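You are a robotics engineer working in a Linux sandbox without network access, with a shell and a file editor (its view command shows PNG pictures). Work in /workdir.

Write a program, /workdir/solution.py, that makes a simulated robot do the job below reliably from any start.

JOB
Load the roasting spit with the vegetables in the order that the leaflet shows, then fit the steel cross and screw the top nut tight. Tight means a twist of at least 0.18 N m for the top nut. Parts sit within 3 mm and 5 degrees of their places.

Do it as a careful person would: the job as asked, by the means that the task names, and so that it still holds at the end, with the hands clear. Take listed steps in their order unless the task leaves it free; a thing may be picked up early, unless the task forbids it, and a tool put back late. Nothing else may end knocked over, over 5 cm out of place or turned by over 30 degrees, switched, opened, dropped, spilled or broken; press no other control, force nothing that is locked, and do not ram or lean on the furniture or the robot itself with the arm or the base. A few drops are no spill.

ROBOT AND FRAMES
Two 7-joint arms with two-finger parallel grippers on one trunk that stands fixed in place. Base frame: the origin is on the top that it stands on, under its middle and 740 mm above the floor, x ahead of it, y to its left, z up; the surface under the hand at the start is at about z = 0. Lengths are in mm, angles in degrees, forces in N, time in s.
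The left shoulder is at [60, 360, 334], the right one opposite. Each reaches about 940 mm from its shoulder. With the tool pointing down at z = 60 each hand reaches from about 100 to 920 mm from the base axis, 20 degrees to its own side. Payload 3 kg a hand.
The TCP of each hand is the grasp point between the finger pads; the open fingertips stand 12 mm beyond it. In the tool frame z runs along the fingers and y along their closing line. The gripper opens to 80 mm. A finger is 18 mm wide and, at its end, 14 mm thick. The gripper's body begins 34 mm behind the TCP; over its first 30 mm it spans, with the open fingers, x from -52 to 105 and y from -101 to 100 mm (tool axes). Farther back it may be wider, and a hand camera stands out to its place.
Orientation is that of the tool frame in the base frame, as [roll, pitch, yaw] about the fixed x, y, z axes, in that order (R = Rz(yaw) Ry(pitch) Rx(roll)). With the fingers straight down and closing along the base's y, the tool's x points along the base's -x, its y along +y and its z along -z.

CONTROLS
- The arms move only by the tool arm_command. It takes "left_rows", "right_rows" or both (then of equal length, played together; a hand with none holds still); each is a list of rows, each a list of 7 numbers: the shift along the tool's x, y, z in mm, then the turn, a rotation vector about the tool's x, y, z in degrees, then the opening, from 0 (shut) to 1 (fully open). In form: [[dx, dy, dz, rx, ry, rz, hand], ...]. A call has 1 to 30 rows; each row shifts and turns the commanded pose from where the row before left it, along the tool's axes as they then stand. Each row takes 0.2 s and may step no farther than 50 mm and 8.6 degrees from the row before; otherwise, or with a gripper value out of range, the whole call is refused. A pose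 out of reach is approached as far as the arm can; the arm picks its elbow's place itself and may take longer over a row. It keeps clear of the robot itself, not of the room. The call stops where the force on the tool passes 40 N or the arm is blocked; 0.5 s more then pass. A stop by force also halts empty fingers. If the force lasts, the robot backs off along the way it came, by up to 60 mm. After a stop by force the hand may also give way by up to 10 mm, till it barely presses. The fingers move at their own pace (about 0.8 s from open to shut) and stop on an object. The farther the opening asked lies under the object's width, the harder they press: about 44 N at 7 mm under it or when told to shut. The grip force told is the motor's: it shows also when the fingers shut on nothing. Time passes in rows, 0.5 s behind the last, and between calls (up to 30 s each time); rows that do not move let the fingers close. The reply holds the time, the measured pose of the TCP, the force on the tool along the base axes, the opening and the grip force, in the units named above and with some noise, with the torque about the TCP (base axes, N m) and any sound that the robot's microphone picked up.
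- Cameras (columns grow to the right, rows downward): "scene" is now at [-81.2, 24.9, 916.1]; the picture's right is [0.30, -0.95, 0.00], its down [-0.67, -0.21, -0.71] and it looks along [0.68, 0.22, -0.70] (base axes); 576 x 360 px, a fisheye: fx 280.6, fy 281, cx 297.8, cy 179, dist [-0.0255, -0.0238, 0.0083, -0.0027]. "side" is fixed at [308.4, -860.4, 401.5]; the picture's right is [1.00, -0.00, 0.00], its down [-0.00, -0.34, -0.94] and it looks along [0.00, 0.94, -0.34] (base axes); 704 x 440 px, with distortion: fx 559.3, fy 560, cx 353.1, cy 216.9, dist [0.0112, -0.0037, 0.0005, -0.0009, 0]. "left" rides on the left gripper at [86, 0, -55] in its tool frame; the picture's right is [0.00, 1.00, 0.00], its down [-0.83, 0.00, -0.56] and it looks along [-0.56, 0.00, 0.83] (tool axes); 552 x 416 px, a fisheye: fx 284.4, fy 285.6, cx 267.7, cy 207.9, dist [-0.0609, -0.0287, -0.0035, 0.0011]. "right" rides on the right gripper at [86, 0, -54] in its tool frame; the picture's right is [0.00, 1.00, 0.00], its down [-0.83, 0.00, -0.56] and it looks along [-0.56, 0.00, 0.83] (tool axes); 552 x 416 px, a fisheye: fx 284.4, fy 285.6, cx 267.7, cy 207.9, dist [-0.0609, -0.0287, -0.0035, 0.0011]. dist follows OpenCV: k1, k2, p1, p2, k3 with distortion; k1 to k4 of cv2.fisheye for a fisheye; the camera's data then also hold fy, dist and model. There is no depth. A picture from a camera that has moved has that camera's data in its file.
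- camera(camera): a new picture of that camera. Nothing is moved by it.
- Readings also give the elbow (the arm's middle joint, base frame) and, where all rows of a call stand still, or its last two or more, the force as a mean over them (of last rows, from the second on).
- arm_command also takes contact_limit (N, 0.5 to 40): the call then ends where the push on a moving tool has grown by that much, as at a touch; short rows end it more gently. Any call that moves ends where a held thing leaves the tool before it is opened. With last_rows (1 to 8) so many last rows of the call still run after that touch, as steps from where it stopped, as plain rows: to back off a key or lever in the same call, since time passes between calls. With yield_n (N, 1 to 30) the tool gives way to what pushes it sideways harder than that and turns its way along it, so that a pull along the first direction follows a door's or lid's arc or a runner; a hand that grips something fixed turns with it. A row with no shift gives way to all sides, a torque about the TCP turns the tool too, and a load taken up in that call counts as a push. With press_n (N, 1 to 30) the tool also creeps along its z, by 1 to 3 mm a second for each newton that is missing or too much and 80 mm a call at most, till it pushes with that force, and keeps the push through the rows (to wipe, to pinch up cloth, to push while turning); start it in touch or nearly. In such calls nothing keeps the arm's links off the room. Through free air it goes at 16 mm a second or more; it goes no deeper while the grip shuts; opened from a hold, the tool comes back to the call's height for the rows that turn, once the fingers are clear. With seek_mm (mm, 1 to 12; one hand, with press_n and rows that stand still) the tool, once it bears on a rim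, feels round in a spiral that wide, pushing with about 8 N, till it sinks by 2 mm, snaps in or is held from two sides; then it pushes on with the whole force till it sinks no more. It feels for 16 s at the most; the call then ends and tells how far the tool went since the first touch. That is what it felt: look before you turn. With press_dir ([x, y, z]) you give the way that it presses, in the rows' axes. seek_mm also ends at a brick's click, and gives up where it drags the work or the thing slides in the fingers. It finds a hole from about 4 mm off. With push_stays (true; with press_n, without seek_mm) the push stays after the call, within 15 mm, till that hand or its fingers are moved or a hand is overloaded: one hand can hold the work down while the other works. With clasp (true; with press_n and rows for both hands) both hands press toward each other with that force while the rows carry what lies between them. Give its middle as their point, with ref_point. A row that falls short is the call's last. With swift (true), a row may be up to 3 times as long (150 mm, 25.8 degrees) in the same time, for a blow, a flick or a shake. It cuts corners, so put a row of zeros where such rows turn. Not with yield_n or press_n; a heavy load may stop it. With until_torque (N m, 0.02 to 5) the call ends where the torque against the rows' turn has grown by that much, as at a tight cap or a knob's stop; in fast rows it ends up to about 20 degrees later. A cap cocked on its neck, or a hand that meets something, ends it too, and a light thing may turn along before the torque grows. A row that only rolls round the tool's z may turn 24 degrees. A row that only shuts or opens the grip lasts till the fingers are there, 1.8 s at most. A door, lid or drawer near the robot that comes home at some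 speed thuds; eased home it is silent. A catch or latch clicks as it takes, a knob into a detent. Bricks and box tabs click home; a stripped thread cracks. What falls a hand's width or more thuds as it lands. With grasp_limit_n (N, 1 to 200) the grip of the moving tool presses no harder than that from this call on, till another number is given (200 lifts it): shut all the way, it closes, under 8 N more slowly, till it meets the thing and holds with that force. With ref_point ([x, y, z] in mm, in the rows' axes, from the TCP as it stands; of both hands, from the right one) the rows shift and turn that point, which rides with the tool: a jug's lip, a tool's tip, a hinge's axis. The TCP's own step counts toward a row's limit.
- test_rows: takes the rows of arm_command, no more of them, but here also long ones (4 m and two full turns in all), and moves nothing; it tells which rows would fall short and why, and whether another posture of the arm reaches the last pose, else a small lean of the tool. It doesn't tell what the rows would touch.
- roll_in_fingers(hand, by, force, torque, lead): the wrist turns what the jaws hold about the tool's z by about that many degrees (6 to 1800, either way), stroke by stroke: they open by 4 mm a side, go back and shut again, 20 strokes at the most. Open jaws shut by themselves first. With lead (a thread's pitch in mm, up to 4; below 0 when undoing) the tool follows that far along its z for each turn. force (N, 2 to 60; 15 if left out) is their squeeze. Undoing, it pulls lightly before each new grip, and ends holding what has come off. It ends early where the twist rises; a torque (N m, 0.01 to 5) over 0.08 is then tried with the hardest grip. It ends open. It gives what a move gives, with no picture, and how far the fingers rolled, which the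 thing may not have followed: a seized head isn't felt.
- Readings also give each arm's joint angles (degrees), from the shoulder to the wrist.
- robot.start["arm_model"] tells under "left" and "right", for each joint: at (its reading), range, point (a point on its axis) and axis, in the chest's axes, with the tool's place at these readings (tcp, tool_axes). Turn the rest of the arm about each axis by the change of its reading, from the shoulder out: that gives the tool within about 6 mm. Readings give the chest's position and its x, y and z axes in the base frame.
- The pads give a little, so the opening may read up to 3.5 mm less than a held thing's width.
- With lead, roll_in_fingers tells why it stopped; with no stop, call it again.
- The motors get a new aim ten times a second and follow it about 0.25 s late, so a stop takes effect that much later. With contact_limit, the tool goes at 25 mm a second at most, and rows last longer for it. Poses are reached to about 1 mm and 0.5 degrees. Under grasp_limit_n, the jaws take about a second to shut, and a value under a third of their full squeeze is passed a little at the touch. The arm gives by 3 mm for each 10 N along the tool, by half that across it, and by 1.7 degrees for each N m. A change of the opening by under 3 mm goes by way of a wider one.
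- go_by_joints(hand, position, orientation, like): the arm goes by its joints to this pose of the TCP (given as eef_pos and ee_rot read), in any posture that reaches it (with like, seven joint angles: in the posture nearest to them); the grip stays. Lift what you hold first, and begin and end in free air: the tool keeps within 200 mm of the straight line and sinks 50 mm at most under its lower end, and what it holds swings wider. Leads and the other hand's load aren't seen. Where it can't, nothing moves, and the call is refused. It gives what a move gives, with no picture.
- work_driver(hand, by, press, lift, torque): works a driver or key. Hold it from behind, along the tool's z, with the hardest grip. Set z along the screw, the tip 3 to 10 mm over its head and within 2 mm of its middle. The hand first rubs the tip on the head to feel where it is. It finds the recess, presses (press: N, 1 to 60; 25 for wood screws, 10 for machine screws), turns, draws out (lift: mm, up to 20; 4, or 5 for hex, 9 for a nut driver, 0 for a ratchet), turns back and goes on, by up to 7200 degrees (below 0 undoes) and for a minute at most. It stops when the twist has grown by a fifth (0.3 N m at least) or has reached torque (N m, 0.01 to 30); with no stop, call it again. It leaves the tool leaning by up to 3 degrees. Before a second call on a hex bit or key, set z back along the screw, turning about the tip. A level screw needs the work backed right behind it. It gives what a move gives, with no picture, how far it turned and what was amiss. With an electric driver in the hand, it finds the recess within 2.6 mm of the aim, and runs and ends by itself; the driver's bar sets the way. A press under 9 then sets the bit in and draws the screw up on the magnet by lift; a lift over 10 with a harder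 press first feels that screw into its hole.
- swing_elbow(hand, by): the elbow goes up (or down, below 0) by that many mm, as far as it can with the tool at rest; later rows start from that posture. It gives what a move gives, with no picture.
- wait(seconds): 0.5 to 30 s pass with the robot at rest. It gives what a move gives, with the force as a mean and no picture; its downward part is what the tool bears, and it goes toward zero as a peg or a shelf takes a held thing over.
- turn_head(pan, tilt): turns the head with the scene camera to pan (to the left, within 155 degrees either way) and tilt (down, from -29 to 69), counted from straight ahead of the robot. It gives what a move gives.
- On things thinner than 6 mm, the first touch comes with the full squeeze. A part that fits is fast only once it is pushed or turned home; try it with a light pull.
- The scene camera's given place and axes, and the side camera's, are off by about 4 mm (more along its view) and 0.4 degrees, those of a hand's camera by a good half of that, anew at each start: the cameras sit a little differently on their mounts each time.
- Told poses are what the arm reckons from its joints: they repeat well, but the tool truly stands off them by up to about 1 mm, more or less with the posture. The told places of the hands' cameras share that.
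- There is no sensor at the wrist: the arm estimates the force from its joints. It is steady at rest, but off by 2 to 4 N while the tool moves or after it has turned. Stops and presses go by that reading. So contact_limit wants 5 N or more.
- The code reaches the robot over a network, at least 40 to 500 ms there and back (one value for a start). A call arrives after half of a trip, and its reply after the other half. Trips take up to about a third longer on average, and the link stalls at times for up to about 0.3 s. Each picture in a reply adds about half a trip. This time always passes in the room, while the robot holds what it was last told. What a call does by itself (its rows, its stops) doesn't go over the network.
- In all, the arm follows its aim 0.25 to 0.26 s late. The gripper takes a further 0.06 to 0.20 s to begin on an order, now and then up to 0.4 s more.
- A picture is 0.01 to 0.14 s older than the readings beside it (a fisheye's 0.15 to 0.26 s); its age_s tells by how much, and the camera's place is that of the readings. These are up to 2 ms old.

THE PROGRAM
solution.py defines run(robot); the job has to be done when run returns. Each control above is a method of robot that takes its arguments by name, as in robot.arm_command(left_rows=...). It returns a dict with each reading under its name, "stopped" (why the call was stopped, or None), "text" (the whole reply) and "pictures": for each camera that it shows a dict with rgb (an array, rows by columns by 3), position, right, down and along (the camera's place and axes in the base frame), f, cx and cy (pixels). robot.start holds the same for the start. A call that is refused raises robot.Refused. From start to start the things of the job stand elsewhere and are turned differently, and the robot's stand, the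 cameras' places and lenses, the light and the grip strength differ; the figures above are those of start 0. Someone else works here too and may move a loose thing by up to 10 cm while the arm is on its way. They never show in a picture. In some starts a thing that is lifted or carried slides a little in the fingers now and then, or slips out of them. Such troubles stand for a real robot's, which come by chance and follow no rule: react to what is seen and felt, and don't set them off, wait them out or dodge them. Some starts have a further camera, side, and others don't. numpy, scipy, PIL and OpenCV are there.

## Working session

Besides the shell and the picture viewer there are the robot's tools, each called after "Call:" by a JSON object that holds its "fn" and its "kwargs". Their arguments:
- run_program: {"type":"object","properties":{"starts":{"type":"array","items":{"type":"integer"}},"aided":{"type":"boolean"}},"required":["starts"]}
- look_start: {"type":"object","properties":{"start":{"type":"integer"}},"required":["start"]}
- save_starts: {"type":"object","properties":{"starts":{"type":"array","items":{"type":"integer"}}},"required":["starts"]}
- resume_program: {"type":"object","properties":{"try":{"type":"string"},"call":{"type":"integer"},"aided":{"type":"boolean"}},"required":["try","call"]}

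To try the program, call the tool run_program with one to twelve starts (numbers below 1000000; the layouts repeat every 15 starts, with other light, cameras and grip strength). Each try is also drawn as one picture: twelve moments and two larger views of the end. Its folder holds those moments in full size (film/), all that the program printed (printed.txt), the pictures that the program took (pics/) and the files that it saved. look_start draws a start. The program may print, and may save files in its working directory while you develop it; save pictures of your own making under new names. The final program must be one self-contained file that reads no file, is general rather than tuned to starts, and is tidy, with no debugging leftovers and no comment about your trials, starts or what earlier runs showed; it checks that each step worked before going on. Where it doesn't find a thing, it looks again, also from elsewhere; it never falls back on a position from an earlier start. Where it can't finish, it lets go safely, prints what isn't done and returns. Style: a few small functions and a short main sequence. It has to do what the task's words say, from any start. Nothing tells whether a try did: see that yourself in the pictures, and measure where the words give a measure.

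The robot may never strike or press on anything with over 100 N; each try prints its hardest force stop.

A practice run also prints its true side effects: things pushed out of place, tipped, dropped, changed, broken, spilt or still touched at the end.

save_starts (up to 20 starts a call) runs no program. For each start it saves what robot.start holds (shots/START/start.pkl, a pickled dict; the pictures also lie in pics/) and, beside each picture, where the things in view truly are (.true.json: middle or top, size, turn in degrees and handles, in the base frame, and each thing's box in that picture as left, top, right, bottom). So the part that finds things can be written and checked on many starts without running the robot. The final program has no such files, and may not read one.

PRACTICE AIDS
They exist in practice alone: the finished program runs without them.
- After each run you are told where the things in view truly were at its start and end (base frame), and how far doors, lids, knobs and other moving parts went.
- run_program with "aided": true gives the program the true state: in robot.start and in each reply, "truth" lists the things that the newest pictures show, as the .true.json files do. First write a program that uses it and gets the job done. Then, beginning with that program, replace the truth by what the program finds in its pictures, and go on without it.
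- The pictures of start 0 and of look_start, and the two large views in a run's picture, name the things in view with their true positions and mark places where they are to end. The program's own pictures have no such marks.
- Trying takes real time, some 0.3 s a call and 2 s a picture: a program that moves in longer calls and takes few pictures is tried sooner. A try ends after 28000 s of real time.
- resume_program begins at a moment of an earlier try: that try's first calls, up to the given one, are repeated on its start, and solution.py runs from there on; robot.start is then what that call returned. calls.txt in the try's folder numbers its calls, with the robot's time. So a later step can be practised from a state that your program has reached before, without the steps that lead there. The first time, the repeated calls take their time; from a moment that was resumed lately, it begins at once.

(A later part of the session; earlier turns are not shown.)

Call:
{"fn": "run_program", "kwargs": {"starts": [1,2,3,4,5,6,7,8,9,11,13,14], "aided": true}}

```text
start 1: the program ran to its end; ended at 30 s after 18 calls; force stops 0; side effects: none; picture: runs/008_start1/film.png
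truly, at the start (base frame, mm): spit pan middle [271.0, -25.0, 88.0], turned -99.0 degrees; post sleeve middle [389.0, -399.0, 101.0], turned -97.0 degrees; skewer middle [410.0, -235.0, 81.0], turned -97.0 degrees; new potato middle [177.0, 232.0, 27.0], turned -114.0 degrees; carrot chunk middle [244.0, 200.0, 22.0], turned -114.0 degrees; red onion middle [311.0, 168.0, 25.0], turned -114.0 degrees; skewer middle [405.0, -275.0, 81.0], turned -97.0 degrees; red onion middle [335.0, 240.0, 25.0], turned -34.0 degrees; carrot chunk middle [269.0, 272.0, 22.0], turned -34.0 degrees; new potato middle [202.0, 304.0, 27.0], turned -34.0 degrees; skewer middle [401.0, -314.0, 81.0], turned -97.0 degrees; new potato middle [238.0, 372.0, 27.0], turned 46.0 degrees; carrot chunk middle [305.0, 339.0, 22.0], turned 46.0 degrees; red onion middle [371.0, 307.0, 25.0], turned 46.0 degrees; skewer middle [396.0, -354.0, 81.0], turned -97.0 degrees; red onion middle [396.0, 379.0, 25.0], turned 126.0 degrees
truly, at the end (base frame, mm): spit pan middle [271.0, -25.0, 88.0], turned -99.0 degrees; post sleeve middle [389.0, -399.0, 101.0], turned -97.0 degrees; skewer middle [410.0, -235.0, 81.0], turned -97.0 degrees; new potato middle [177.0, 232.0, 27.0], turned -114.0 degrees; carrot chunk middle [244.0, 200.0, 22.0], turned -114.0 degrees; red onion middle [311.0, 168.0, 25.0], turned -114.0 degrees; skewer middle [405.0, -275.0, 81.0], turned -97.0 degrees; red onion middle [335.0, 240.0, 25.0], turned -34.0 degrees; carrot chunk middle [269.0, 272.0, 22.0], turned -34.0 degrees; new potato middle [202.0, 304.0, 27.0], turned -34.0 degrees; skewer middle [401.0, -314.0, 81.0], turned -97.0 degrees; new potato middle [238.0, 372.0, 27.0], turned 46.0 degrees; carrot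 chunk middle [305.0, 339.0, 22.0], turned 46.0 degrees; red onion middle [371.0, 307.0, 25.0], turned 46.0 degrees; skewer middle [396.0, -354.0, 81.0], turned -97.0 degrees; red onion middle [396.0, 379.0, 25.0], turned 126.0 degrees
   #1 2s/2 arm_ l  [419.7, 459.8, 330.1] [-180.0, -25.0, -165.2] F [-1.3, -0.4, 0.6] Mz 0.02 w 79.9 0.0 q [-19, -14, 3, 132, 0, 87, -1]
   #2 6s/5 arm_ r  [419.8, -300.0, 329.4] [-180.0, -25.0, -170.0] F [0.1, 0.3, -1.3] Mz 0.27 w 79.9 0.0 q [17, -16, -7, 133, -2, 87, 1]
   #3 7s/8 turn r {'pan': 10, 'tilt': 66} [419.8, -300.0, 329.4] [-180.0, -25.0, -170.0] F [0.3, 0.3, -2.3] Mz 0.25 w 79.9 0.0 q [17, -16, -7, 133, -2, 87, 1]
   #4 8s/9 wait r {'seconds': 0.5} [419.8, -300.0, 329.4] [-180.0, -25.0, -170.0] F [0.4, 0.1, -1.8] Mz 0.25 w 79.9 0.1 q [17, -16, -7, 133, -2, 87, 1]
   #5 camera {'camera': 'scene'}
[274.3 -18.2   0.   -9.4   0.    0. ] 0.956343028488394
   #6 12s/16 arm_ l  [350.7, 291.4, 329.3] [-179.9, -24.9, -179.9] F [0.2, 0.7, 0.6] Mz -0.03 w 79.9 0.1 q [-6, -29, 14, 145, 9, 89, 3]
   #7 camera {'camera': 'left'}
   #8 15s/23 arm_ l  [379.7, 244.4, 749.9] [179.7, 19.9, 159.9] F [0.7, -2.2, 1.7] Mz 0.02 w 79.9 0.0 q [0, -33, 9, 91, 9, 102, -8]
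   #9 17s/26 arm_ r  [350.2, -248.4, 330.6] [179.9, -24.9, -179.8] F [0.0, -0.1, -0.7] Mz 0.05 w 79.9 0.0 q [19, -26, -2, 143, 6, 87, 15]
   #10 camera {'camera': 'right'}
   #11 20s/32 arm_ r  [256.0, -9.5, 226.1] [-180.0, -9.9, 157.9] F [0.8, -1.7, 0.9] Mz 0.01 w 79.9 0.1 q [33, -16, 25, 151, 23, 48, 63]
   #12 camera {'camera': 'right'}
   #13 23s/38 arm_ r  [316.8, 47.2, 225.6] [179.9, -35.1, -122.3] F [-1.4, 1.0, -3.9] Mz 0.28 w 79.9 0.0 q [36, 19, 23, 110, -5, 88, 5]
   #14 camera {'camera': 'right'}
   #15 27s/44 arm_ r  [337.5, -75.9, 223.6] [-179.7, 5.1, -42.2] F [-1.0, 3.7, -4.1] Mz 0.13 w 79.9 0.0 q [37, -16, 7, 154, 11, 43, -101]
   #16 camera {'camera': 'right'}
   #17 30s/49 arm_ r  [290.9, -6.0, 225.7] [180.0, -10.1, 37.9] F [0.8, 3.8, -6.3] Mz 0.16 w 79.9 0.0 q [51, -16, 7, 156, -3, 30, -158]
   #18 camera {'camera': 'right'}

start 2: the program ran to its end; ended at 31 s after 18 calls; force stops 0; side effects: none; picture: runs/008_start2/film.png
truly, at the start (base frame, mm): spit pan middle [342.0, -23.0, 88.0], turned -88.0 degrees; post sleeve middle [405.0, -348.0, 101.0], turned -100.0 degrees; skewer middle [435.0, -185.0, 81.0], turned -100.0 degrees; new potato middle [240.0, 177.0, 27.0], turned -99.0 degrees; carrot chunk middle [313.0, 163.0, 22.0], turned -99.0 degrees; red onion middle [386.0, 148.0, 25.0], turned -99.0 degrees; skewer middle [428.0, -225.0, 81.0], turned -100.0 degrees; red onion middle [392.0, 224.0, 25.0], turned -19.0 degrees; carrot chunk middle [319.0, 239.0, 22.0], turned -19.0 degrees; new potato middle [247.0, 253.0, 27.0], turned -19.0 degrees; skewer middle [421.0, -264.0, 81.0], turned -100.0 degrees; new potato middle [265.0, 328.0, 27.0], turned 61.0 degrees; carrot chunk middle [337.0, 313.0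, 22.0], turned 61.0 degrees; red onion middle [410.0, 298.0, 25.0], turned 61.0 degrees; skewer middle [414.0, -304.0, 81.0], turned -100.0 degrees; red onion middle [416.0, 374.0, 25.0], turned 141.0 degrees
truly, at the end (base frame, mm): spit pan middle [342.0, -23.0, 88.0], turned -88.0 degrees; post sleeve middle [405.0, -348.0, 101.0], turned -100.0 degrees; skewer middle [435.0, -185.0, 81.0], turned -100.0 degrees; new potato middle [240.0, 177.0, 27.0], turned -99.0 degrees; carrot chunk middle [313.0, 163.0, 22.0], turned -99.0 degrees; red onion middle [386.0, 148.0, 25.0], turned -99.0 degrees; skewer middle [428.0, -225.0, 81.0], turned -100.0 degrees; red onion middle [392.0, 224.0, 25.0], turned -19.0 degrees; carrot chunk middle [319.0, 239.0, 22.0], turned -19.0 degrees; new potato middle [247.0, 253.0, 27.0], turned -19.0 degrees; skewer middle [421.0, -264.0, 81.0], turned -100.0 degrees; new potato middle [265.0, 328.0, 27.0], turned 61.0 degrees; carrot chunk middle [337.0, 313.0, 22.0], turned 61.0 degrees; red onion middle [410.0, 298.0, 25.0], turned 61.0 degrees; skewer middle [414.0, -304.0, 81.0], turned -100.0 degrees; red onion middle [416.0, 374.0, 25.0], turned 141.0 degrees
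   #1 2s/2 arm_ l  [419.7, 460.4, 330.1] [-180.0, -24.8, -165.0] F [0.1, -0.4, -2.8] Mz -0.07 w 80.0 0.1 q [-18, -14, 2, 132, 0, 87, -1]
   #2 6s/6 arm_ r  [419.1, -300.1, 330.0] [179.8, -25.0, -170.1] F [-0.8, -1.4, 2.7] Mz 0.0 w 80.0 0.1 q [16, -16, -6, 134, -1, 87, 1]
   #3 7s/8 turn r {'pan': 10, 'tilt': 66} [419.2, -300.0, 329.9] [179.8, -25.0, -170.1] F [-0.6, -1.3, 2.9] Mz 0.01 w 80.0 0.1 q [16, -16, -6, 134, -1, 87, 1]
   #4 8s/9 wait r {'seconds': 0.5} [419.2, -300.0, 329.9] [179.8, -25.0, -170.1] F [-0.7, -1.2, 3.0] Mz 0.05 w 80.0 0.1 q [16, -16, -6, 134, -1, 87, 1]
   #5 camera {'camera': 'scene'}
[338.9 -23.    0.    2.1   0.    0. ] 0.9563296877877835
   #6 12s/15 arm_ l  [349.9, 286.5, 330.5] [-179.9, -25.3, 179.9] F [-0.4, 0.5, -1.3] Mz -0.13 w 80.0 0.0 q [-5, -29, 14, 144, 9, 89, 4]
   #7 camera {'camera': 'left'}
   #8 16s/20 arm_ l  [381.3, 244.4, 750.3] [-179.8, 19.7, 160.3] F [-0.3, 0.4, 0.7] Mz 0.17 w 80.0 0.0 q [1, -33, 9, 90, 9, 102, -7]
   #9 17s/22 arm_ r  [350.5, -252.7, 330.1] [-179.7, -24.9, -179.9] F [0.3, -1.8, 2.6] Mz 0.03 w 80.0 0.0 q [18, -26, -1, 143, 6, 87, 15]
   #10 camera {'camera': 'right'}
   #11 20s/26 arm_ r  [321.2, -12.8, 224.8] [-179.9, -9.9, 150.5] F [0.6, -1.0, 1.8] Mz 0.13 w 80.0 0.1 q [26, -10, 24, 146, 19, 47, 66]
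   #12 camera {'camera': 'right'}
   #13 23s/31 arm_ r  [388.5, 36.5, 225.2] [179.9, -35.0, -129.8] F [-0.9, -1.0, 1.6] Mz -0.05 w 80.0 0.0 q [30, 24, 23, 102, -7, 91, 6]
   #14 camera {'camera': 'right'}
   #15 27s/37 arm_ r  [395.3, -88.3, 224.6] [180.0, 5.1, -49.5] F [-2.6, -0.4, 3.8] Mz 0.02 w 80.0 0.1 q [24, -11, 14, 148, 11, 43, -101]
   #16 camera {'camera': 'right'}
   #17 31s/42 arm_ r  [356.4, -12.9, 224.9] [179.6, -10.0, 30.4] F [-0.2, -0.2, 3.6] Mz 0.17 w 80.0 0.0 q [35, -10, 16, 150, -2, 30, -158]
   #18 camera {'camera': 'right'}

start 3: the program ran to its end; ended at 30 s after 18 calls; force stops 0; side effects: none; picture: runs/008_start3/film.png
truly, at the start (base frame, mm): spit pan middle [287.0, -13.0, 88.0], turned -81.0 degrees; post sleeve middle [413.0, -355.0, 101.0], turned -81.0 degrees; skewer middle [390.0, -191.0, 81.0], turned -81.0 degrees; new potato middle [242.0, 223.0, 27.0], turned -102.0 degrees; carrot chunk middle [314.0, 205.0, 22.0], turned -102.0 degrees; red onion middle [386.0, 188.0, 25.0], turned -102.0 degrees; skewer middle [396.0, -231.0, 81.0], turned -81.0 degrees; red onion middle [395.0, 263.0, 25.0], turned -22.0 degrees; carrot chunk middle [323.0, 281.0, 22.0], turned -22.0 degrees; new potato middle [251.0, 299.0, 27.0], turned -22.0 degrees; skewer middle [402.0, -270.0, 81.0], turned -81.0 degrees; new potato middle [273.0, 372.0, 27.0], turned 58.0 degrees; carrot chunk middle [345.0, 354.0, 22.0], turned 58.0 degrees; red onion middle [416.0, 336.0, 25.0], turned 58.0 degrees; skewer middle [408.0, -310.0, 81.0], turned -81.0 degrees; red onion middle [426.0, 412.0, 25.0], turned 138.0 degrees
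truly, at the end (base frame, mm): spit pan middle [287.0, -13.0, 88.0], turned -81.0 degrees; post sleeve middle [413.0, -355.0, 101.0], turned -81.0 degrees; skewer middle [390.0, -191.0, 81.0], turned -81.0 degrees; new potato middle [242.0, 223.0, 27.0], turned -102.0 degrees; carrot chunk middle [314.0, 205.0, 22.0], turned -102.0 degrees; red onion middle [386.0, 188.0, 25.0], turned -102.0 degrees; skewer middle [396.0, -231.0, 81.0], turned -81.0 degrees; red onion middle [395.0, 263.0, 25.0], turned -22.0 degrees; carrot chunk middle [323.0, 281.0, 22.0], turned -22.0 degrees; new potato middle [251.0, 299.0, 27.0], turned -22.0 degrees; skewer middle [402.0, -270.0, 81.0], turned -81.0 degrees; new potato middle [273.0, 372.0, 27.0], turned 58.0 degrees; carrot chunk middle [345.0, 354.0, 22.0], turned 58.0 degrees; red onion middle [416.0, 336.0, 25.0], turned 58.0 degrees; skewer middle [408.0, -310.0, 81.0], turned -81.0 degrees; red onion middle [426.0, 412.0, 25.0], turned 138.0 degrees
   #1 2s/2 arm_ l  [420.3, 460.0, 329.7] [-179.9, -25.2, -165.0] F [1.7, -0.1, 0.7] Mz -0.03 w 80.0 0.0 q [-18, -14, 2, 132, 0, 87, -1]
   #2 6s/5 arm_ r  [420.4, -299.8, 329.9] [-179.9, -25.0, -170.1] F [-1.1, -0.1, 2.9] Mz 0.05 w 80.0 0.1 q [18, -16, -8, 133, -2, 87, 2]
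   #3 7s/7 turn r {'pan': 10, 'tilt': 66} [420.5, -299.7, 329.9] [-179.9, -25.0, -170.1] F [-1.0, 0.4, 3.4] Mz 0.09 w 80.0 0.0 q [18, -16, -8, 133, -2, 87, 2]
   #4 8s/8 wait r {'seconds': 0.5} [420.5, -299.7, 329.9] [-179.9, -25.0, -170.1] F [-1.4, 0.1, 3.5] Mz 0.09 w 80.0 0.2 q [18, -16, -8, 133, -2, 87, 2]
   #5 camera {'camera': 'scene'}
[288.4 -19.1   0.    9.    0.    0. ] 0.9798023002382481
   #6 12s/15 arm_ l  [349.9, 291.0, 329.7] [180.0, -24.6, 180.0] F [1.2, 0.7, 0.7] Mz 0.0 w 80.0 0.0 q [-5, -29, 14, 145, 9, 89, 4]
   #7 camera {'camera': 'left'}
   #8 15s/21 arm_ l  [376.8, 243.3, 750.3] [179.8, 20.1, 159.8] F [0.2, -0.4, -0.2] Mz -0.23 w 80.0 0.0 q [1, -34, 9, 91, 9, 102, -8]
   #9 16s/23 arm_ r  [349.1, -249.2, 329.9] [179.9, -24.9, -179.8] F [-1.1, 0.2, 1.5] Mz 0.16 w 80.0 0.1 q [22, -27, -5, 144, 5, 87, 16]
   #10 camera {'camera': 'right'}
   #11 19s/29 arm_ r  [269.9, -10.6, 225.7] [179.8, -10.0, 156.0] F [1.0, -2.1, 2.0] Mz 0.15 w 80.0 0.1 q [33, -15, 23, 151, 22, 47, 64]
   #12 camera {'camera': 'right'}
   #13 22s/33 arm_ r  [331.9, 45.4, 224.7] [179.8, -35.0, -123.6] F [-0.4, 0.1, 1.2] Mz 0.13 w 80.0 0.0 q [36, 20, 22, 108, -6, 89, 5]
   #14 camera {'camera': 'right'}
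   #15 26s/41 arm_ r  [351.0, -78.6, 224.3] [-179.9, 5.1, -43.8] F [1.2, 1.7, -1.4] Mz 0.08 w 80.0 0.1 q [36, -15, 7, 153, 10, 43, -101]
   #16 camera {'camera': 'right'}
   #17 29s/47 arm_ r  [305.1, -7.0, 223.9] [179.7, -10.0, 36.2] F [4.6, 0.3, -1.8] Mz 0.06 w 80.0 0.0 q [48, -14, 8, 155, -3, 30, -157]
   #18 camera {'camera': 'right'}

start 4: the program ran to its end; ended at 29 s after 18 calls; force stops 0; side effects: none; picture: runs/008_start4/film.png
truly, at the start (base frame, mm): spit pan middle [261.0, -20.0, 88.0], turned -83.0 degrees; post sleeve middle [425.0, -258.0, 101.0], turned -91.0 degrees; skewer middle [428.0, -93.0, 81.0], turned -91.0 degrees; new potato middle [259.0, 167.0, 27.0], turned -85.0 degrees; carrot chunk middle [333.0, 170.0, 22.0], turned -85.0 degrees; red onion middle [407.0, 174.0, 25.0], turned -85.0 degrees; skewer middle [428.0, -133.0, 81.0], turned -91.0 degrees; red onion middle [395.0, 249.0, 25.0], turned -5.0 degrees; carrot chunk middle [321.0, 246.0, 22.0], turned -5.0 degrees; new potato middle [247.0, 243.0, 27.0], turned -5.0 degrees; skewer middle [427.0, -173.0, 81.0], turned -91.0 degrees; new potato middle [247.0, 319.0, 27.0], turned 75.0 degrees; carrot chunk middle [321.0, 322.0, 22.0], turned 75.0 degrees; red onion middle [395.0, 325.0, 25.0], turned 75.0 degrees; skewer middle [427.0, -213.0, 81.0], turned -91.0 degrees; red onion middle [383.0, 400.0, 25.0], turned 155.0 degrees
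truly, at the end (base frame, mm): spit pan middle [261.0, -20.0, 88.0], turned -83.0 degrees; post sleeve middle [425.0, -258.0, 101.0], turned -91.0 degrees; skewer middle [428.0, -93.0, 81.0], turned -91.0 degrees; new potato middle [259.0, 167.0, 27.0], turned -85.0 degrees; carrot chunk middle [333.0, 170.0, 22.0], turned -85.0 degrees; red onion middle [407.0, 174.0, 25.0], turned -85.0 degrees; skewer middle [428.0, -133.0, 81.0], turned -91.0 degrees; red onion middle [395.0, 249.0, 25.0], turned -5.0 degrees; carrot chunk middle [321.0, 246.0, 22.0], turned -5.0 degrees; new potato middle [247.0, 243.0, 27.0], turned -5.0 degrees; skewer middle [427.0, -173.0, 81.0], turned -91.0 degrees; new potato middle [247.0, 319.0, 27.0], turned 75.0 degrees; carrot chunk middle [321.0, 322.0, 22.0], turned 75.0 degrees; red onion middle [395.0, 325.0, 25.0], turned 75.0 degrees; skewer middle [427.0, -213.0, 81.0], turned -91.0 degrees; red onion middle [383.0, 400.0, 25.0], turned 155.0 degrees
   #1 2s/2 arm_ l  [419.8, 460.4, 329.9] [180.0, -25.0, -165.1] F [-0.7, -1.1, 0.8] Mz 0.15 w 80.0 0.1 q [-18, -14, 3, 132, 0, 87, -1]
   #2 6s/6 arm_ r  [419.8, -299.8, 330.5] [180.0, -24.9, -170.2] F [-1.4, 0.9, -1.2] Mz 0.0 w 80.0 0.0 q [18, -16, -8, 133, -2, 87, 1]
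   #3 7s/8 turn r {'pan': 10, 'tilt': 66} [419.9, -299.7, 330.5] [180.0, -24.9, -170.2] F [-1.6, 1.0, -1.3] Mz 0.02 w 80.0 0.1 q [18, -16, -8, 133, -2, 87, 2]
   #4 8s/9 wait r {'seconds': 0.5} [419.9, -299.7, 330.5] [180.0, -24.9, -170.2] F [-1.5, 1.0, -1.4] Mz 0.01 w 80.0 0.1 q [18, -16, -8, 133, -2, 87, 2]
   #5 camera {'camera': 'scene'}
[256.3 -23.5   0.    6.9   0.    0. ] 0.9865721455735722
   #6 11s/17 arm_ l  [350.5, 286.0, 329.8] [179.9, -25.0, -179.9] F [-0.2, -1.4, -0.5] Mz 0.13 w 80.0 0.0 q [-5, -29, 14, 144, 9, 89, 4]
   #7 camera {'camera': 'left'}
   #8 15s/24 arm_ l  [379.3, 243.9, 750.0] [179.8, 20.0, 160.1] F [-0.1, -1.1, 1.0] Mz 0.17 w 80.0 0.0 q [0, -33, 9, 91, 9, 102, -8]
   #9 16s/27 arm_ r  [350.0, -254.0, 329.7] [-179.7, -24.9, 180.0] F [-0.9, -0.6, -1.0] Mz -0.06 w 80.0 0.1 q [21, -27, -4, 144, 5, 87, 16]
   #10 camera {'camera': 'right'}
   #11 19s/33 arm_ r  [236.1, -16.4, 225.7] [-179.8, -10.0, 159.8] F [-0.5, 0.1, 0.2] Mz -0.11 w 80.0 0.1 q [35, -19, 26, 154, 24, 48, 62]
   #12 camera {'camera': 'right'}
   #13 22s/38 arm_ r  [295.4, 43.5, 224.8] [-180.0, -35.1, -120.1] F [-3.5, -1.0, -2.5] Mz 0.28 w 80.0 0.2 q [38, 16, 23, 113, -5, 87, 4]
   #14 camera {'camera': 'right'}
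   #15 26s/44 arm_ r  [322.7, -79.4, 223.7] [-179.9, 5.3, -40.3] F [-1.8, 1.9, 0.6] Mz 0.33 w 80.0 0.0 q [41, -18, 5, 156, 10, 43, -102]
   #16 camera {'camera': 'right'}
   #17 29s/49 arm_ r  [272.0, -10.3, 223.6] [180.0, -9.8, 39.7] F [-2.2, 1.6, -1.0] Mz 0.28 w 80.0 0.1 q [55, -18, 4, 159, -4, 30, -157]
   #18 camera {'camera': 'right'}

start 5: the program ran to its end; ended at 31 s after 18 calls; force stops 0; side effects: none; picture: runs/008_start5/film.png
truly, at the start (base frame, mm): spit pan middle [349.0, -20.0, 88.0], turned -100.0 degrees; post sleeve middle [439.0, -380.0, 101.0], turned -87.0 degrees; skewer middle [432.0, -215.0, 81.0], turned -87.0 degrees; new potato middle [293.0, 169.0, 27.0], turned -90.0 degrees; carrot chunk middle [367.0, 167.0, 22.0], turned -90.0 degrees; red onion middle [441.0, 164.0, 25.0], turned -90.0 degrees; skewer middle [434.0, -255.0, 81.0], turned -87.0 degrees; red onion middle [434.0, 240.0, 25.0], turned -10.0 degrees; carrot chunk middle [360.0, 243.0, 22.0], turned -10.0 degrees; new potato middle [286.0, 245.0, 27.0], turned -10.0 degrees; skewer middle [436.0, -295.0, 81.0], turned -87.0 degrees; new potato middle [291.0, 321.0, 27.0], turned 70.0 degrees; carrot chunk middle [365.0, 319.0, 22.0], turned 70.0 degrees; red onion middle [439.0, 316.0, 25.0], turned 70.0 degrees; skewer middle [438.0, -334.0, 81.0], turned -87.0 degrees; red onion middle [433.0, 392.0, 25.0], turned 150.0 degrees
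truly, at the end (base frame, mm): spit pan middle [349.0, -20.0, 88.0], turned -100.0 degrees; post sleeve middle [439.0, -380.0, 101.0], turned -87.0 degrees; skewer middle [432.0, -215.0, 81.0], turned -87.0 degrees; new potato middle [293.0, 169.0, 27.0], turned -90.0 degrees; carrot chunk middle [367.0, 167.0, 22.0], turned -90.0 degrees; red onion middle [441.0, 164.0, 25.0], turned -90.0 degrees; skewer middle [434.0, -255.0, 81.0], turned -87.0 degrees; red onion middle [434.0, 240.0, 25.0], turned -10.0 degrees; carrot chunk middle [360.0, 243.0, 22.0], turned -10.0 degrees; new potato middle [286.0, 245.0, 27.0], turned -10.0 degrees; skewer middle [436.0, -295.0, 81.0], turned -87.0 degrees; new potato middle [291.0, 321.0, 27.0], turned 70.0 degrees; carrot chunk middle [365.0, 319.0, 22.0], turned 70.0 degrees; red onion middle [439.0, 316.0, 25.0], turned 70.0 degrees; skewer middle [438.0, -334.0, 81.0], turned -87.0 degrees; red onion middle [433.0, 392.0, 25.0], turned 150.0 degrees
   #1 2s/2 arm_ l  [420.1, 459.4, 329.9] [-180.0, -24.9, -165.1] F [-0.8, 0.3, -2.2] Mz -0.2 w 80.1 0.0 q [2, -15, -16, 132, -3, 87, 3]
   #2 6s/5 arm_ r  [419.8, -300.0, 329.7] [-179.9, -24.9, -170.2] F [-1.4, -0.2, 0.0] Mz 0.04 w 80.1 0.1 q [18, -16, -8, 133, -2, 87, 2]
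   #3 7s/8 turn r {'pan': 10, 'tilt': 66} [419.8, -299.9, 329.6] [-179.9, -24.9, -170.2] F [-1.2, 0.8, -0.4] Mz 0.12 w 80.1 0.1 q [18, -16, -8, 133, -2, 87, 2]
   #4 8s/9 wait r {'seconds': 0.5} [419.9, -299.9, 329.6] [-179.9, -24.9, -170.2] F [-0.9, 0.9, -0.3] Mz 0.14 w 80.1 0.0 q [18, -16, -8, 133, -2, 87, 2]
   #5 camera {'camera': 'scene'}
[343.1 -18.2   0.   -9.7   0.    0. ] 0.9709901948909682
   #6 12s/14 arm_ l  [350.0, 292.6, 330.7] [-179.9, -25.0, -179.9] F [-1.8, 2.6, -2.5] Mz -0.11 w 80.1 0.1 q [13, -28, -2, 145, 4, 88, 10]
   #7 camera {'camera': 'left'}
   #8 15s/19 arm_ l  [381.0, 244.8, 750.1] [-179.8, 20.0, 160.0] F [-1.7, 0.4, -0.7] Mz -0.03 w 80.1 0.0 q [19, -32, 0, 91, 1, 101, 0]
   #9 17s/21 arm_ r  [349.6, -248.3, 330.6] [-180.0, -24.8, -179.9] F [0.1, 0.0, -0.4] Mz -0.02 w 80.1 0.1 q [22, -27, -4, 143, 5, 87, 16]
   #10 camera {'camera': 'right'}
   #11 20s/26 arm_ r  [324.7, -8.0, 225.5] [-179.8, -10.1, 150.4] F [-1.1, -0.1, -0.8] Mz 0.07 w 80.1 0.1 q [30, -8, 20, 145, 18, 47, 67]
   #12 camera {'camera': 'right'}
   #13 23s/31 arm_ r  [393.0, 42.1, 224.4] [179.8, -34.9, -129.5] F [-1.0, 0.4, 3.6] Mz 0.03 w 80.1 0.0 q [33, 25, 20, 100, -6, 91, 5]
   #14 camera {'camera': 'right'}
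   #15 27s/36 arm_ r  [398.5, -83.8, 224.6] [179.9, 4.9, -49.7] F [2.6, -1.7, 4.7] Mz 0.08 w 80.1 0.1 q [26, -10, 12, 147, 10, 43, -100]
   #16 camera {'camera': 'right'}
   #17 30s/41 arm_ r  [361.0, -7.6, 224.4] [-179.9, -9.8, 30.2] F [2.4, -4.0, 3.7] Mz -0.04 w 80.1 0.0 q [36, -9, 14, 149, -2, 30, -158]
   #18 camera {'camera': 'right'}

start 6: the program ran to its end; ended at 27 s after 18 calls; force stops 0; side effects: none; picture: runs/008_start6/film.png
truly, at the start (base frame, mm): spit pan middle [322.0, -35.0, 88.0], turned -87.0 degrees; post sleeve middle [392.0, -352.0, 101.0], turned -104.0 degrees; skewer middle [433.0, -192.0, 81.0], turned -104.0 degrees; new potato middle [181.0, 216.0, 27.0], turned -115.0 degrees; carrot chunk middle [247.0, 182.0, 22.0], turned -115.0 degrees; red onion middle [313.0, 147.0, 25.0], turned -115.0 degrees; skewer middle [423.0, -231.0, 81.0], turned -104.0 degrees; red onion middle [340.0, 218.0, 25.0], turned -35.0 degrees; carrot chunk middle [274.0, 253.0, 22.0], turned -35.0 degrees; new potato middle [209.0, 287.0, 27.0], turned -35.0 degrees; skewer middle [414.0, -270.0, 81.0], turned -104.0 degrees; new potato middle [247.0, 353.0, 27.0], turned 45.0 degrees; carrot chunk middle [312.0, 319.0, 22.0], turned 45.0 degrees; red onion middle [378.0, 284.0, 25.0], turned 45.0 degrees; skewer middle [404.0, -309.0, 81.0], turned -104.0 degrees; red onion middle [405.0, 356.0, 25.0], turned 125.0 degrees
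truly, at the end (base frame, mm): spit pan middle [322.0, -35.0, 88.0], turned -87.0 degrees; post sleeve middle [392.0, -352.0, 101.0], turned -104.0 degrees; skewer middle [433.0, -192.0, 81.0], turned -104.0 degrees; new potato middle [181.0, 216.0, 27.0], turned -115.0 degrees; carrot chunk middle [247.0, 182.0, 22.0], turned -115.0 degrees; red onion middle [313.0, 147.0, 25.0], turned -115.0 degrees; skewer middle [423.0, -231.0, 81.0], turned -104.0 degrees; red onion middle [340.0, 218.0, 25.0], turned -35.0 degrees; carrot chunk middle [274.0, 253.0, 22.0], turned -35.0 degrees; new potato middle [209.0, 287.0, 27.0], turned -35.0 degrees; skewer middle [414.0, -270.0, 81.0], turned -104.0 degrees; new potato middle [247.0, 353.0, 27.0], turned 45.0 degrees; carrot chunk middle [312.0, 319.0, 22.0], turned 45.0 degrees; red onion middle [378.0, 284.0, 25.0], turned 45.0 degrees; skewer middle [404.0, -309.0, 81.0], turned -104.0 degrees; red onion middle [405.0, 356.0, 25.0], turned 125.0 degrees
   #1 2s/2 arm_ l  [419.6, 460.2, 330.4] [179.9, -25.1, -164.9] F [0.2, -0.1, 0.6] Mz -0.15 w 80.0 0.1 q [-20, -14, 4, 132, 0, 87, -1]
   #2 5s/5 arm_ r  [419.6, -300.6, 330.0] [180.0, -25.0, -170.0] F [0.7, 1.9, 0.8] Mz 0.09 w 80.0 0.1 q [20, -16, -10, 133, -2, 87, 2]
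   #3 6s/7 turn r {'pan': 10, 'tilt': 66} [419.6, -300.4, 329.9] [180.0, -25.0, -170.0] F [1.3, 1.3, 0.2] Mz 0.06 w 80.0 0.0 q [20, -16, -10, 133, -2, 87, 2]
   #4 7s/7 wait r {'seconds': 0.5} [419.6, -300.4, 329.9] [180.0, -25.0, -170.0] F [0.6, 1.5, 0.0] Mz 0.08 w 80.0 0.1 q [20, -16, -10, 133, -2, 87, 2]
   #5 camera {'camera': 'scene'}
[323.9 -33.2   0.    2.7   0.    0. ] 0.9339650049524814
   #6 11s/14 arm_ l  [350.2, 276.8, 328.8] [180.0, -25.0, 179.9] F [-0.8, -0.2, 1.5] Mz 0.01 w 80.0 0.1 q [-5, -29, 16, 144, 11, 89, 4]
   #7 camera {'camera': 'left'}
   #8 14s/19 arm_ l  [378.3, 244.1, 749.9] [-179.8, 20.2, 160.1] F [-1.9, -0.7, 0.0] Mz 0.04 w 80.0 0.2 q [-2, -34, 10, 91, 10, 102, -9]
   #9 15s/22 arm_ r  [349.8, -262.9, 329.9] [-179.8, -25.0, -179.8] F [0.7, -0.7, 0.2] Mz -0.1 w 80.0 0.2 q [22, -27, -7, 144, 4, 87, 16]
   #10 camera {'camera': 'right'}
   #11 18s/26 arm_ r  [306.7, -22.7, 225.6] [179.9, -10.1, 150.9] F [0.4, -1.4, 1.4] Mz -0.11 w 80.0 0.0 q [32, -13, 19, 149, 20, 46, 66]
   #12 camera {'camera': 'right'}
   #13 21s/32 arm_ r  [373.5, 26.9, 224.5] [-179.9, -34.8, -129.0] F [-1.0, -1.2, 0.5] Mz 0.27 w 80.0 0.0 q [35, 21, 18, 106, -5, 89, 4]
   #14 camera {'camera': 'right'}
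   #15 24s/39 arm_ r  [380.2, -97.8, 224.5] [-179.9, 5.0, -49.0] F [3.1, 2.7, 0.3] Mz 0.53 w 80.0 0.2 q [32, -13, 6, 151, 9, 43, -100]
   #16 camera {'camera': 'right'}
   #17 27s/45 arm_ r  [341.7, -23.0, 224.1] [179.9, -10.1, 31.3] F [2.8, -0.7, -1.3] Mz 0.38 w 80.0 0.0 q [44, -12, 7, 154, -4, 30, -157]
   #18 camera {'camera': 'right'}

start 7: the program crashed; ended at 26 s after 13 calls; force stops 0; side effects: none; picture: runs/008_start7/film.png
truly, at the start (base frame, mm): spit pan middle [318.0, 265.0, 88.0], turned -92.0 degrees; post sleeve middle [431.0, -64.0, 101.0], turned -88.0 degrees; skewer middle [426.0, 102.0, 81.0], turned -88.0 degrees; new potato middle [229.0, 459.0, 27.0], turned -72.0 degrees; carrot chunk middle [300.0, 478.0, 22.0], turned -72.0 degrees; red onion middle [371.0, 498.0, 25.0], turned -72.0 degrees; skewer middle [428.0, 62.0, 81.0], turned -88.0 degrees; red onion middle [343.0, 568.0, 25.0], turned 8.0 degrees; carrot chunk middle [271.0, 549.0, 22.0], turned 8.0 degrees; new potato middle [200.0, 529.0, 27.0], turned 8.0 degrees; skewer middle [429.0, 22.0, 81.0], turned -88.0 degrees; new potato middle [183.0, 603.0, 27.0], turned 88.0 degrees; carrot chunk middle [254.0, 623.0, 22.0], turned 88.0 degrees; red onion middle [326.0, 642.0, 25.0], turned 88.0 degrees; skewer middle [431.0, -18.0, 81.0], turned -88.0 degrees; red onion middle [297.0, 713.0, 25.0], turned 168.0 degrees
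truly, at the end (base frame, mm): spit pan middle [318.0, 265.0, 88.0], turned -92.0 degrees; post sleeve middle [431.0, -64.0, 101.0], turned -88.0 degrees; skewer middle [426.0, 102.0, 81.0], turned -88.0 degrees; new potato middle [229.0, 459.0, 27.0], turned -72.0 degrees; carrot chunk middle [300.0, 478.0, 22.0], turned -72.0 degrees; red onion middle [371.0, 498.0, 25.0], turned -72.0 degrees; skewer middle [428.0, 62.0, 81.0], turned -88.0 degrees; red onion middle [343.0, 568.0, 25.0], turned 8.0 degrees; carrot chunk middle [271.0, 549.0, 22.0], turned 8.0 degrees; new potato middle [200.0, 529.0, 27.0], turned 8.0 degrees; skewer middle [429.0, 22.0, 81.0], turned -88.0 degrees; new potato middle [183.0, 603.0, 27.0], turned 88.0 degrees; carrot chunk middle [254.0, 623.0, 22.0], turned 88.0 degrees; red onion middle [326.0, 642.0, 25.0], turned 88.0 degrees; skewer middle [431.0, -18.0, 81.0], turned -88.0 degrees; red onion middle [297.0, 713.0, 25.0], turned 168.0 degrees
   #1 2s/2 arm_ l  [420.4, 460.2, 330.1] [-180.0, -25.1, -165.1] F [0.0, 0.4, -3.3] Mz -0.29 w 80.0 0.1 q [-25, -14, 9, 132, 1, 87, -2]
   #2 6s/6 arm_ r  [419.7, -300.2, 330.5] [179.7, -25.1, -170.0] F [1.1, 2.3, -0.5] Mz 0.06 w 80.0 0.1 q [18, -16, -8, 133, -2, 88, 1]
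   #3 8s/8 turn r {'pan': 10, 'tilt': 66} [419.7, -300.1, 330.4] [179.8, -25.2, -170.0] F [1.5, 2.4, -0.6] Mz 0.11 w 80.0 0.0 q [18, -16, -8, 133, -2, 88, 1]
   #4 9s/9 wait r {'seconds': 0.5} [419.7, -300.1, 330.4] [179.8, -25.2, -170.0] F [1.5, 2.7, -0.4] Mz 0.08 w 80.0 0.0 q [18, -16, -8, 133, -2, 88, 1]
   #5 camera {'camera': 'scene'}
[315.8 261.9   0.   -2.6   0.    0. ] 0.9066799385133233
   #6 13s/15 arm_ l  [348.6, 571.9, 329.9] [-179.8, -25.0, -179.8] F [0.8, 0.8, -0.8] Mz -0.5 w 80.0 0.1 q [-30, -19, 0, 138, -12, 84, -26]
   #7 camera {'camera': 'left'}
   #8 17s/22 arm_ l  [377.8, 243.9, 750.3] [-179.9, 20.3, 159.9] F [2.0, 2.6, -1.1] Mz 0.05 w 80.0 0.1 q [-14, -35, 15, 91, 16, 103, -14]
   #9 20s/25 arm_ r  [350.0, 32.6, 329.0] [-179.8, -25.0, 180.0] F [1.6, -0.6, 0.2] Mz -0.02 w 80.0 0.1 q [34, 0, 13, 117, 18, 81, 41]
   #10 camera {'camera': 'right'}
   #11 23s/31 arm_ r  [295.8, 265.9, 223.1] [180.0, -10.0, 167.5] F [0.5, -0.9, 0.5] Mz 0.1 w 80.0 0.0 q [55, 29, 15, 96, 3, 58, 78]
   #12 camera {'camera': 'right'}
   #13 26s/37 arm_ r  [325.4, 306.1, 224.6] [-180.0, -25.0, -143.9] F [0.3, 1.0, 0.2] Mz -0.03 w 80.0 0.0 q [59, 66, 20, 29, -4, 108, 34] right hand out of reach, approached as far as the arm can: row 7 (row 7: the arm is stretched; short by 3.0 mm and 3.0 degrees)
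Traceback (most recent call last):
  File "solution.py", line 352, in run
    try: _run(r)
         ~~~~^^^
  File "solution.py", line 326, in run
    R.move(R.view(pan,yaw,tilt)); R.look()
    ~~~~~~^^^^^^^^^^^^^^^^^^^^^^
  File "solution.py", line 292, in move
    raise Setback(f'the {self.side} arm stopped short: {self.reply["stopped"] or "out of reach"}')
<run_path>.Setback: the right arm stopped short: out of reach

start 8: the program crashed; ended at 23 s after 13 calls; force stops 0; side effects: none; picture: runs/008_start8/film.png
truly, at the start (base frame, mm): spit pan middle [278.0, 269.0, 88.0], turned -83.0 degrees; post sleeve middle [389.0, -53.0, 101.0], turned -106.0 degrees; skewer middle [437.0, 106.0, 81.0], turned -106.0 degrees; new potato middle [185.0, 478.0, 27.0], turned -89.0 degrees; carrot chunk middle [259.0, 476.0, 22.0], turned -89.0 degrees; red onion middle [333.0, 474.0, 25.0], turned -89.0 degrees; skewer middle [426.0, 67.0, 81.0], turned -106.0 degrees; red onion middle [326.0, 550.0, 25.0], turned -9.0 degrees; carrot chunk middle [252.0, 552.0, 22.0], turned -9.0 degrees; new potato middle [177.0, 554.0, 27.0], turned -9.0 degrees; skewer middle [415.0, 29.0, 81.0], turned -106.0 degrees; new potato middle [182.0, 630.0, 27.0], turned 71.0 degrees; carrot chunk middle [256.0, 628.0, 22.0], turned 71.0 degrees; red onion middle [330.0, 626.0, 25.0], turned 71.0 degrees; skewer middle [404.0, -9.0, 81.0], turned -106.0 degrees; red onion middle [323.0, 702.0, 25.0], turned 151.0 degrees
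truly, at the end (base frame, mm): spit pan middle [278.0, 269.0, 88.0], turned -83.0 degrees; post sleeve middle [389.0, -53.0, 101.0], turned -106.0 degrees; skewer middle [437.0, 106.0, 81.0], turned -106.0 degrees; new potato middle [185.0, 478.0, 27.0], turned -89.0 degrees; carrot chunk middle [259.0, 476.0, 22.0], turned -89.0 degrees; red onion middle [333.0, 474.0, 25.0], turned -89.0 degrees; skewer middle [426.0, 67.0, 81.0], turned -106.0 degrees; red onion middle [326.0, 550.0, 25.0], turned -9.0 degrees; carrot chunk middle [252.0, 552.0, 22.0], turned -9.0 degrees; new potato middle [177.0, 554.0, 27.0], turned -9.0 degrees; skewer middle [415.0, 29.0, 81.0], turned -106.0 degrees; new potato middle [182.0, 630.0, 27.0], turned 71.0 degrees; carrot chunk middle [256.0, 628.0, 22.0], turned 71.0 degrees; red onion middle [330.0, 626.0, 25.0], turned 71.0 degrees; skewer middle [404.0, -9.0, 81.0], turned -106.0 degrees; red onion middle [323.0, 702.0, 25.0], turned 151.0 degrees
   #1 2s/2 arm_ l  [420.1, 459.5, 329.9] [180.0, -25.1, -165.0] F [-0.5, -1.5, -2.3] Mz -0.01 w 79.9 0.1 q [13, -16, -27, 132, -5, 88, 5]
   #2 6s/6 arm_ r  [420.3, -300.0, 329.4] [180.0, -25.0, -169.7] F [-0.3, 0.6, -2.2] Mz 0.08 w 79.9 0.0 q [18, -16, -8, 133, -2, 87, 1]
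   #3 7s/8 turn r {'pan': 10, 'tilt': 66} [420.4, -300.0, 329.4] [180.0, -25.0, -169.7] F [-0.1, 0.5, -1.5] Mz 0.06 w 79.9 0.0 q [18, -16, -8, 133, -2, 87, 1]
   #4 8s/9 wait r {'seconds': 0.5} [420.4, -300.0, 329.4] [180.0, -25.0, -169.7] F [-0.1, 0.4, -1.4] Mz 0.06 w 79.9 0.0 q [18, -16, -8, 133, -2, 87, 1]
   #5 camera {'camera': 'scene'}
[279.4 281.    0.    6.9   0.    0. ] 0.9044382312567771
   #6 11s/16 arm_ l  [349.6, 590.9, 329.4] [179.8, -24.7, 179.9] F [0.6, -0.8, -1.0] Mz -0.06 w 79.9 0.1 q [6, -22, -34, 135, -22, 87, -18]
   #7 camera {'camera': 'left'}
   #8 16s/24 arm_ l  [379.1, 244.5, 750.4] [180.0, 20.1, 160.4] F [1.2, -1.1, -0.1] Mz -0.06 w 79.9 0.2 q [23, -32, -1, 91, -1, 101, 1]
   #9 18s/29 arm_ r  [350.9, 51.6, 330.1] [179.8, -25.0, -179.9] F [-0.1, -0.2, -1.5] Mz 0.06 w 79.9 0.1 q [35, 2, 13, 115, 18, 81, 42]
   #10 camera {'camera': 'right'}
   #11 21s/34 arm_ r  [260.8, 284.3, 226.0] [-179.9, -10.0, 171.0] F [-1.1, -0.5, -0.9] Mz 0.09 w 79.9 0.1 q [58, 30, 15, 94, 3, 59, 79]
   #12 camera {'camera': 'right'}
   #13 23s/39 arm_ r  [286.0, 322.8, 224.7] [-179.9, -24.7, -141.9] F [0.9, -0.9, -2.1] Mz 0.08 w 79.9 0.0 q [63, 68, 20, 25, -5, 109, 35] right hand out of reach, approached as far as the arm can: row 7 (row 7: the arm is stretched; short by 6.0 mm and 4.0 degrees)
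Traceback (most recent call last):
  File "solution.py", line 352, in run
    try: _run(r)
         ~~~~^^^
  File "solution.py", line 326, in run
    R.move(R.view(pan,yaw,tilt)); R.look()
    ~~~~~~^^^^^^^^^^^^^^^^^^^^^^
  File "solution.py", line 292, in move
    raise Setback(f'the {self.side} arm stopped short: {self.reply["stopped"] or "out of reach"}')
<run_path>.Setback: the right arm stopped short: out of reach

start 9: the program ran to its end; ended at 30 s after 18 calls; force stops 0; side effects: none; picture: runs/008_start9/film.png
truly, at the start (base frame, mm): spit pan middle [270.0, 177.0, 88.0], turned -81.0 degrees; post sleeve middle [395.0, -168.0, 101.0], turned -94.0 degrees; skewer middle [407.0, -3.0, 81.0], turned -94.0 degrees; new potato middle [205.0, 362.0, 27.0], turned -86.0 degrees; carrot chunk middle [279.0, 365.0, 22.0], turned -86.0 degrees; red onion middle [353.0, 368.0, 25.0], turned -86.0 degrees; skewer middle [405.0, -43.0, 81.0], turned -94.0 degrees; red onion middle [341.0, 443.0, 25.0], turned -6.0 degrees; carrot chunk middle [267.0, 440.0, 22.0], turned -6.0 degrees; new potato middle [193.0, 438.0, 27.0], turned -6.0 degrees; skewer middle [402.0, -83.0, 81.0], turned -94.0 degrees; new potato middle [193.0, 514.0, 27.0], turned 74.0 degrees; carrot chunk middle [267.0, 517.0, 22.0], turned 74.0 degrees; red onion middle [341.0, 519.0, 25.0], turned 74.0 degrees; skewer middle [399.0, -123.0, 81.0], turned -94.0 degrees; red onion middle [329.0, 595.0, 25.0], turned 154.0 degrees
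truly, at the end (base frame, mm): spit pan middle [270.0, 177.0, 88.0], turned -81.0 degrees; post sleeve middle [395.0, -168.0, 101.0], turned -94.0 degrees; skewer middle [407.0, -3.0, 81.0], turned -94.0 degrees; new potato middle [205.0, 362.0, 27.0], turned -86.0 degrees; carrot chunk middle [279.0, 365.0, 22.0], turned -86.0 degrees; red onion middle [353.0, 368.0, 25.0], turned -86.0 degrees; skewer middle [405.0, -43.0, 81.0], turned -94.0 degrees; red onion middle [341.0, 443.0, 25.0], turned -6.0 degrees; carrot chunk middle [267.0, 440.0, 22.0], turned -6.0 degrees; new potato middle [193.0, 438.0, 27.0], turned -6.0 degrees; skewer middle [402.0, -83.0, 81.0], turned -94.0 degrees; new potato middle [193.0, 514.0, 27.0], turned 74.0 degrees; carrot chunk middle [267.0, 517.0, 22.0], turned 74.0 degrees; red onion middle [341.0, 519.0, 25.0], turned 74.0 degrees; skewer middle [399.0, -123.0, 81.0], turned -94.0 degrees; red onion middle [329.0, 595.0, 25.0], turned 154.0 degrees
   #1 2s/2 arm_ l  [420.0, 460.1, 330.6] [180.0, -24.8, -165.0] F [2.4, 2.1, -0.7] Mz -0.08 w 79.9 0.1 q [-22, -14, 6, 132, 1, 87, -2]
   #2 6s/5 arm_ r  [420.2, -299.7, 329.7] [180.0, -25.0, -170.2] F [-0.2, -0.1, -0.2] Mz 0.12 w 79.9 0.1 q [18, -16, -8, 133, -2, 87, 2]
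   #3 7s/7 turn r {'pan': 10, 'tilt': 66} [420.3, -299.8, 329.6] [180.0, -25.0, -170.2] F [-0.4, -0.4, 0.0] Mz 0.12 w 79.9 0.1 q [18, -16, -8, 133, -2, 87, 2]
   #4 8s/8 wait r {'seconds': 0.5} [420.3, -299.8, 329.7] [180.0, -25.0, -170.2] F [-0.6, -0.1, -0.1] Mz 0.13 w 79.9 0.0 q [18, -16, -8, 133, -2, 87, 2]
   #5 camera {'camera': 'scene'}
[267.  183.3   0.    8.8   0.    0. ] 0.9796096388661145
   #6 11s/14 arm_ l  [349.5, 493.7, 329.2] [-180.0, -25.1, -180.0] F [2.4, 1.2, -3.5] Mz 0.07 w 79.9 0.1 q [-22, -25, 2, 142, -8, 86, -18]
   #7 camera {'camera': 'left'}
   #8 15s/21 arm_ l  [382.2, 243.5, 749.5] [-179.8, 19.7, 160.2] F [-0.1, -1.0, -1.7] Mz 0.11 w 79.9 0.1 q [-8, -34, 13, 90, 13, 103, -11]
   #9 17s/24 arm_ r  [348.6, -46.5, 329.9] [179.9, -25.2, -179.7] F [-0.4, 0.1, -0.6] Mz 0.06 w 79.9 0.1 q [30, -9, 10, 128, 17, 82, 34]
   #10 camera {'camera': 'right'}
   #11 20s/29 arm_ r  [247.6, 186.9, 225.0] [-179.9, -9.7, 169.2] F [-1.5, 1.1, -0.7] Mz 0.14 w 79.9 0.1 q [46, 14, 23, 118, 5, 51, 77]
   #12 camera {'camera': 'right'}
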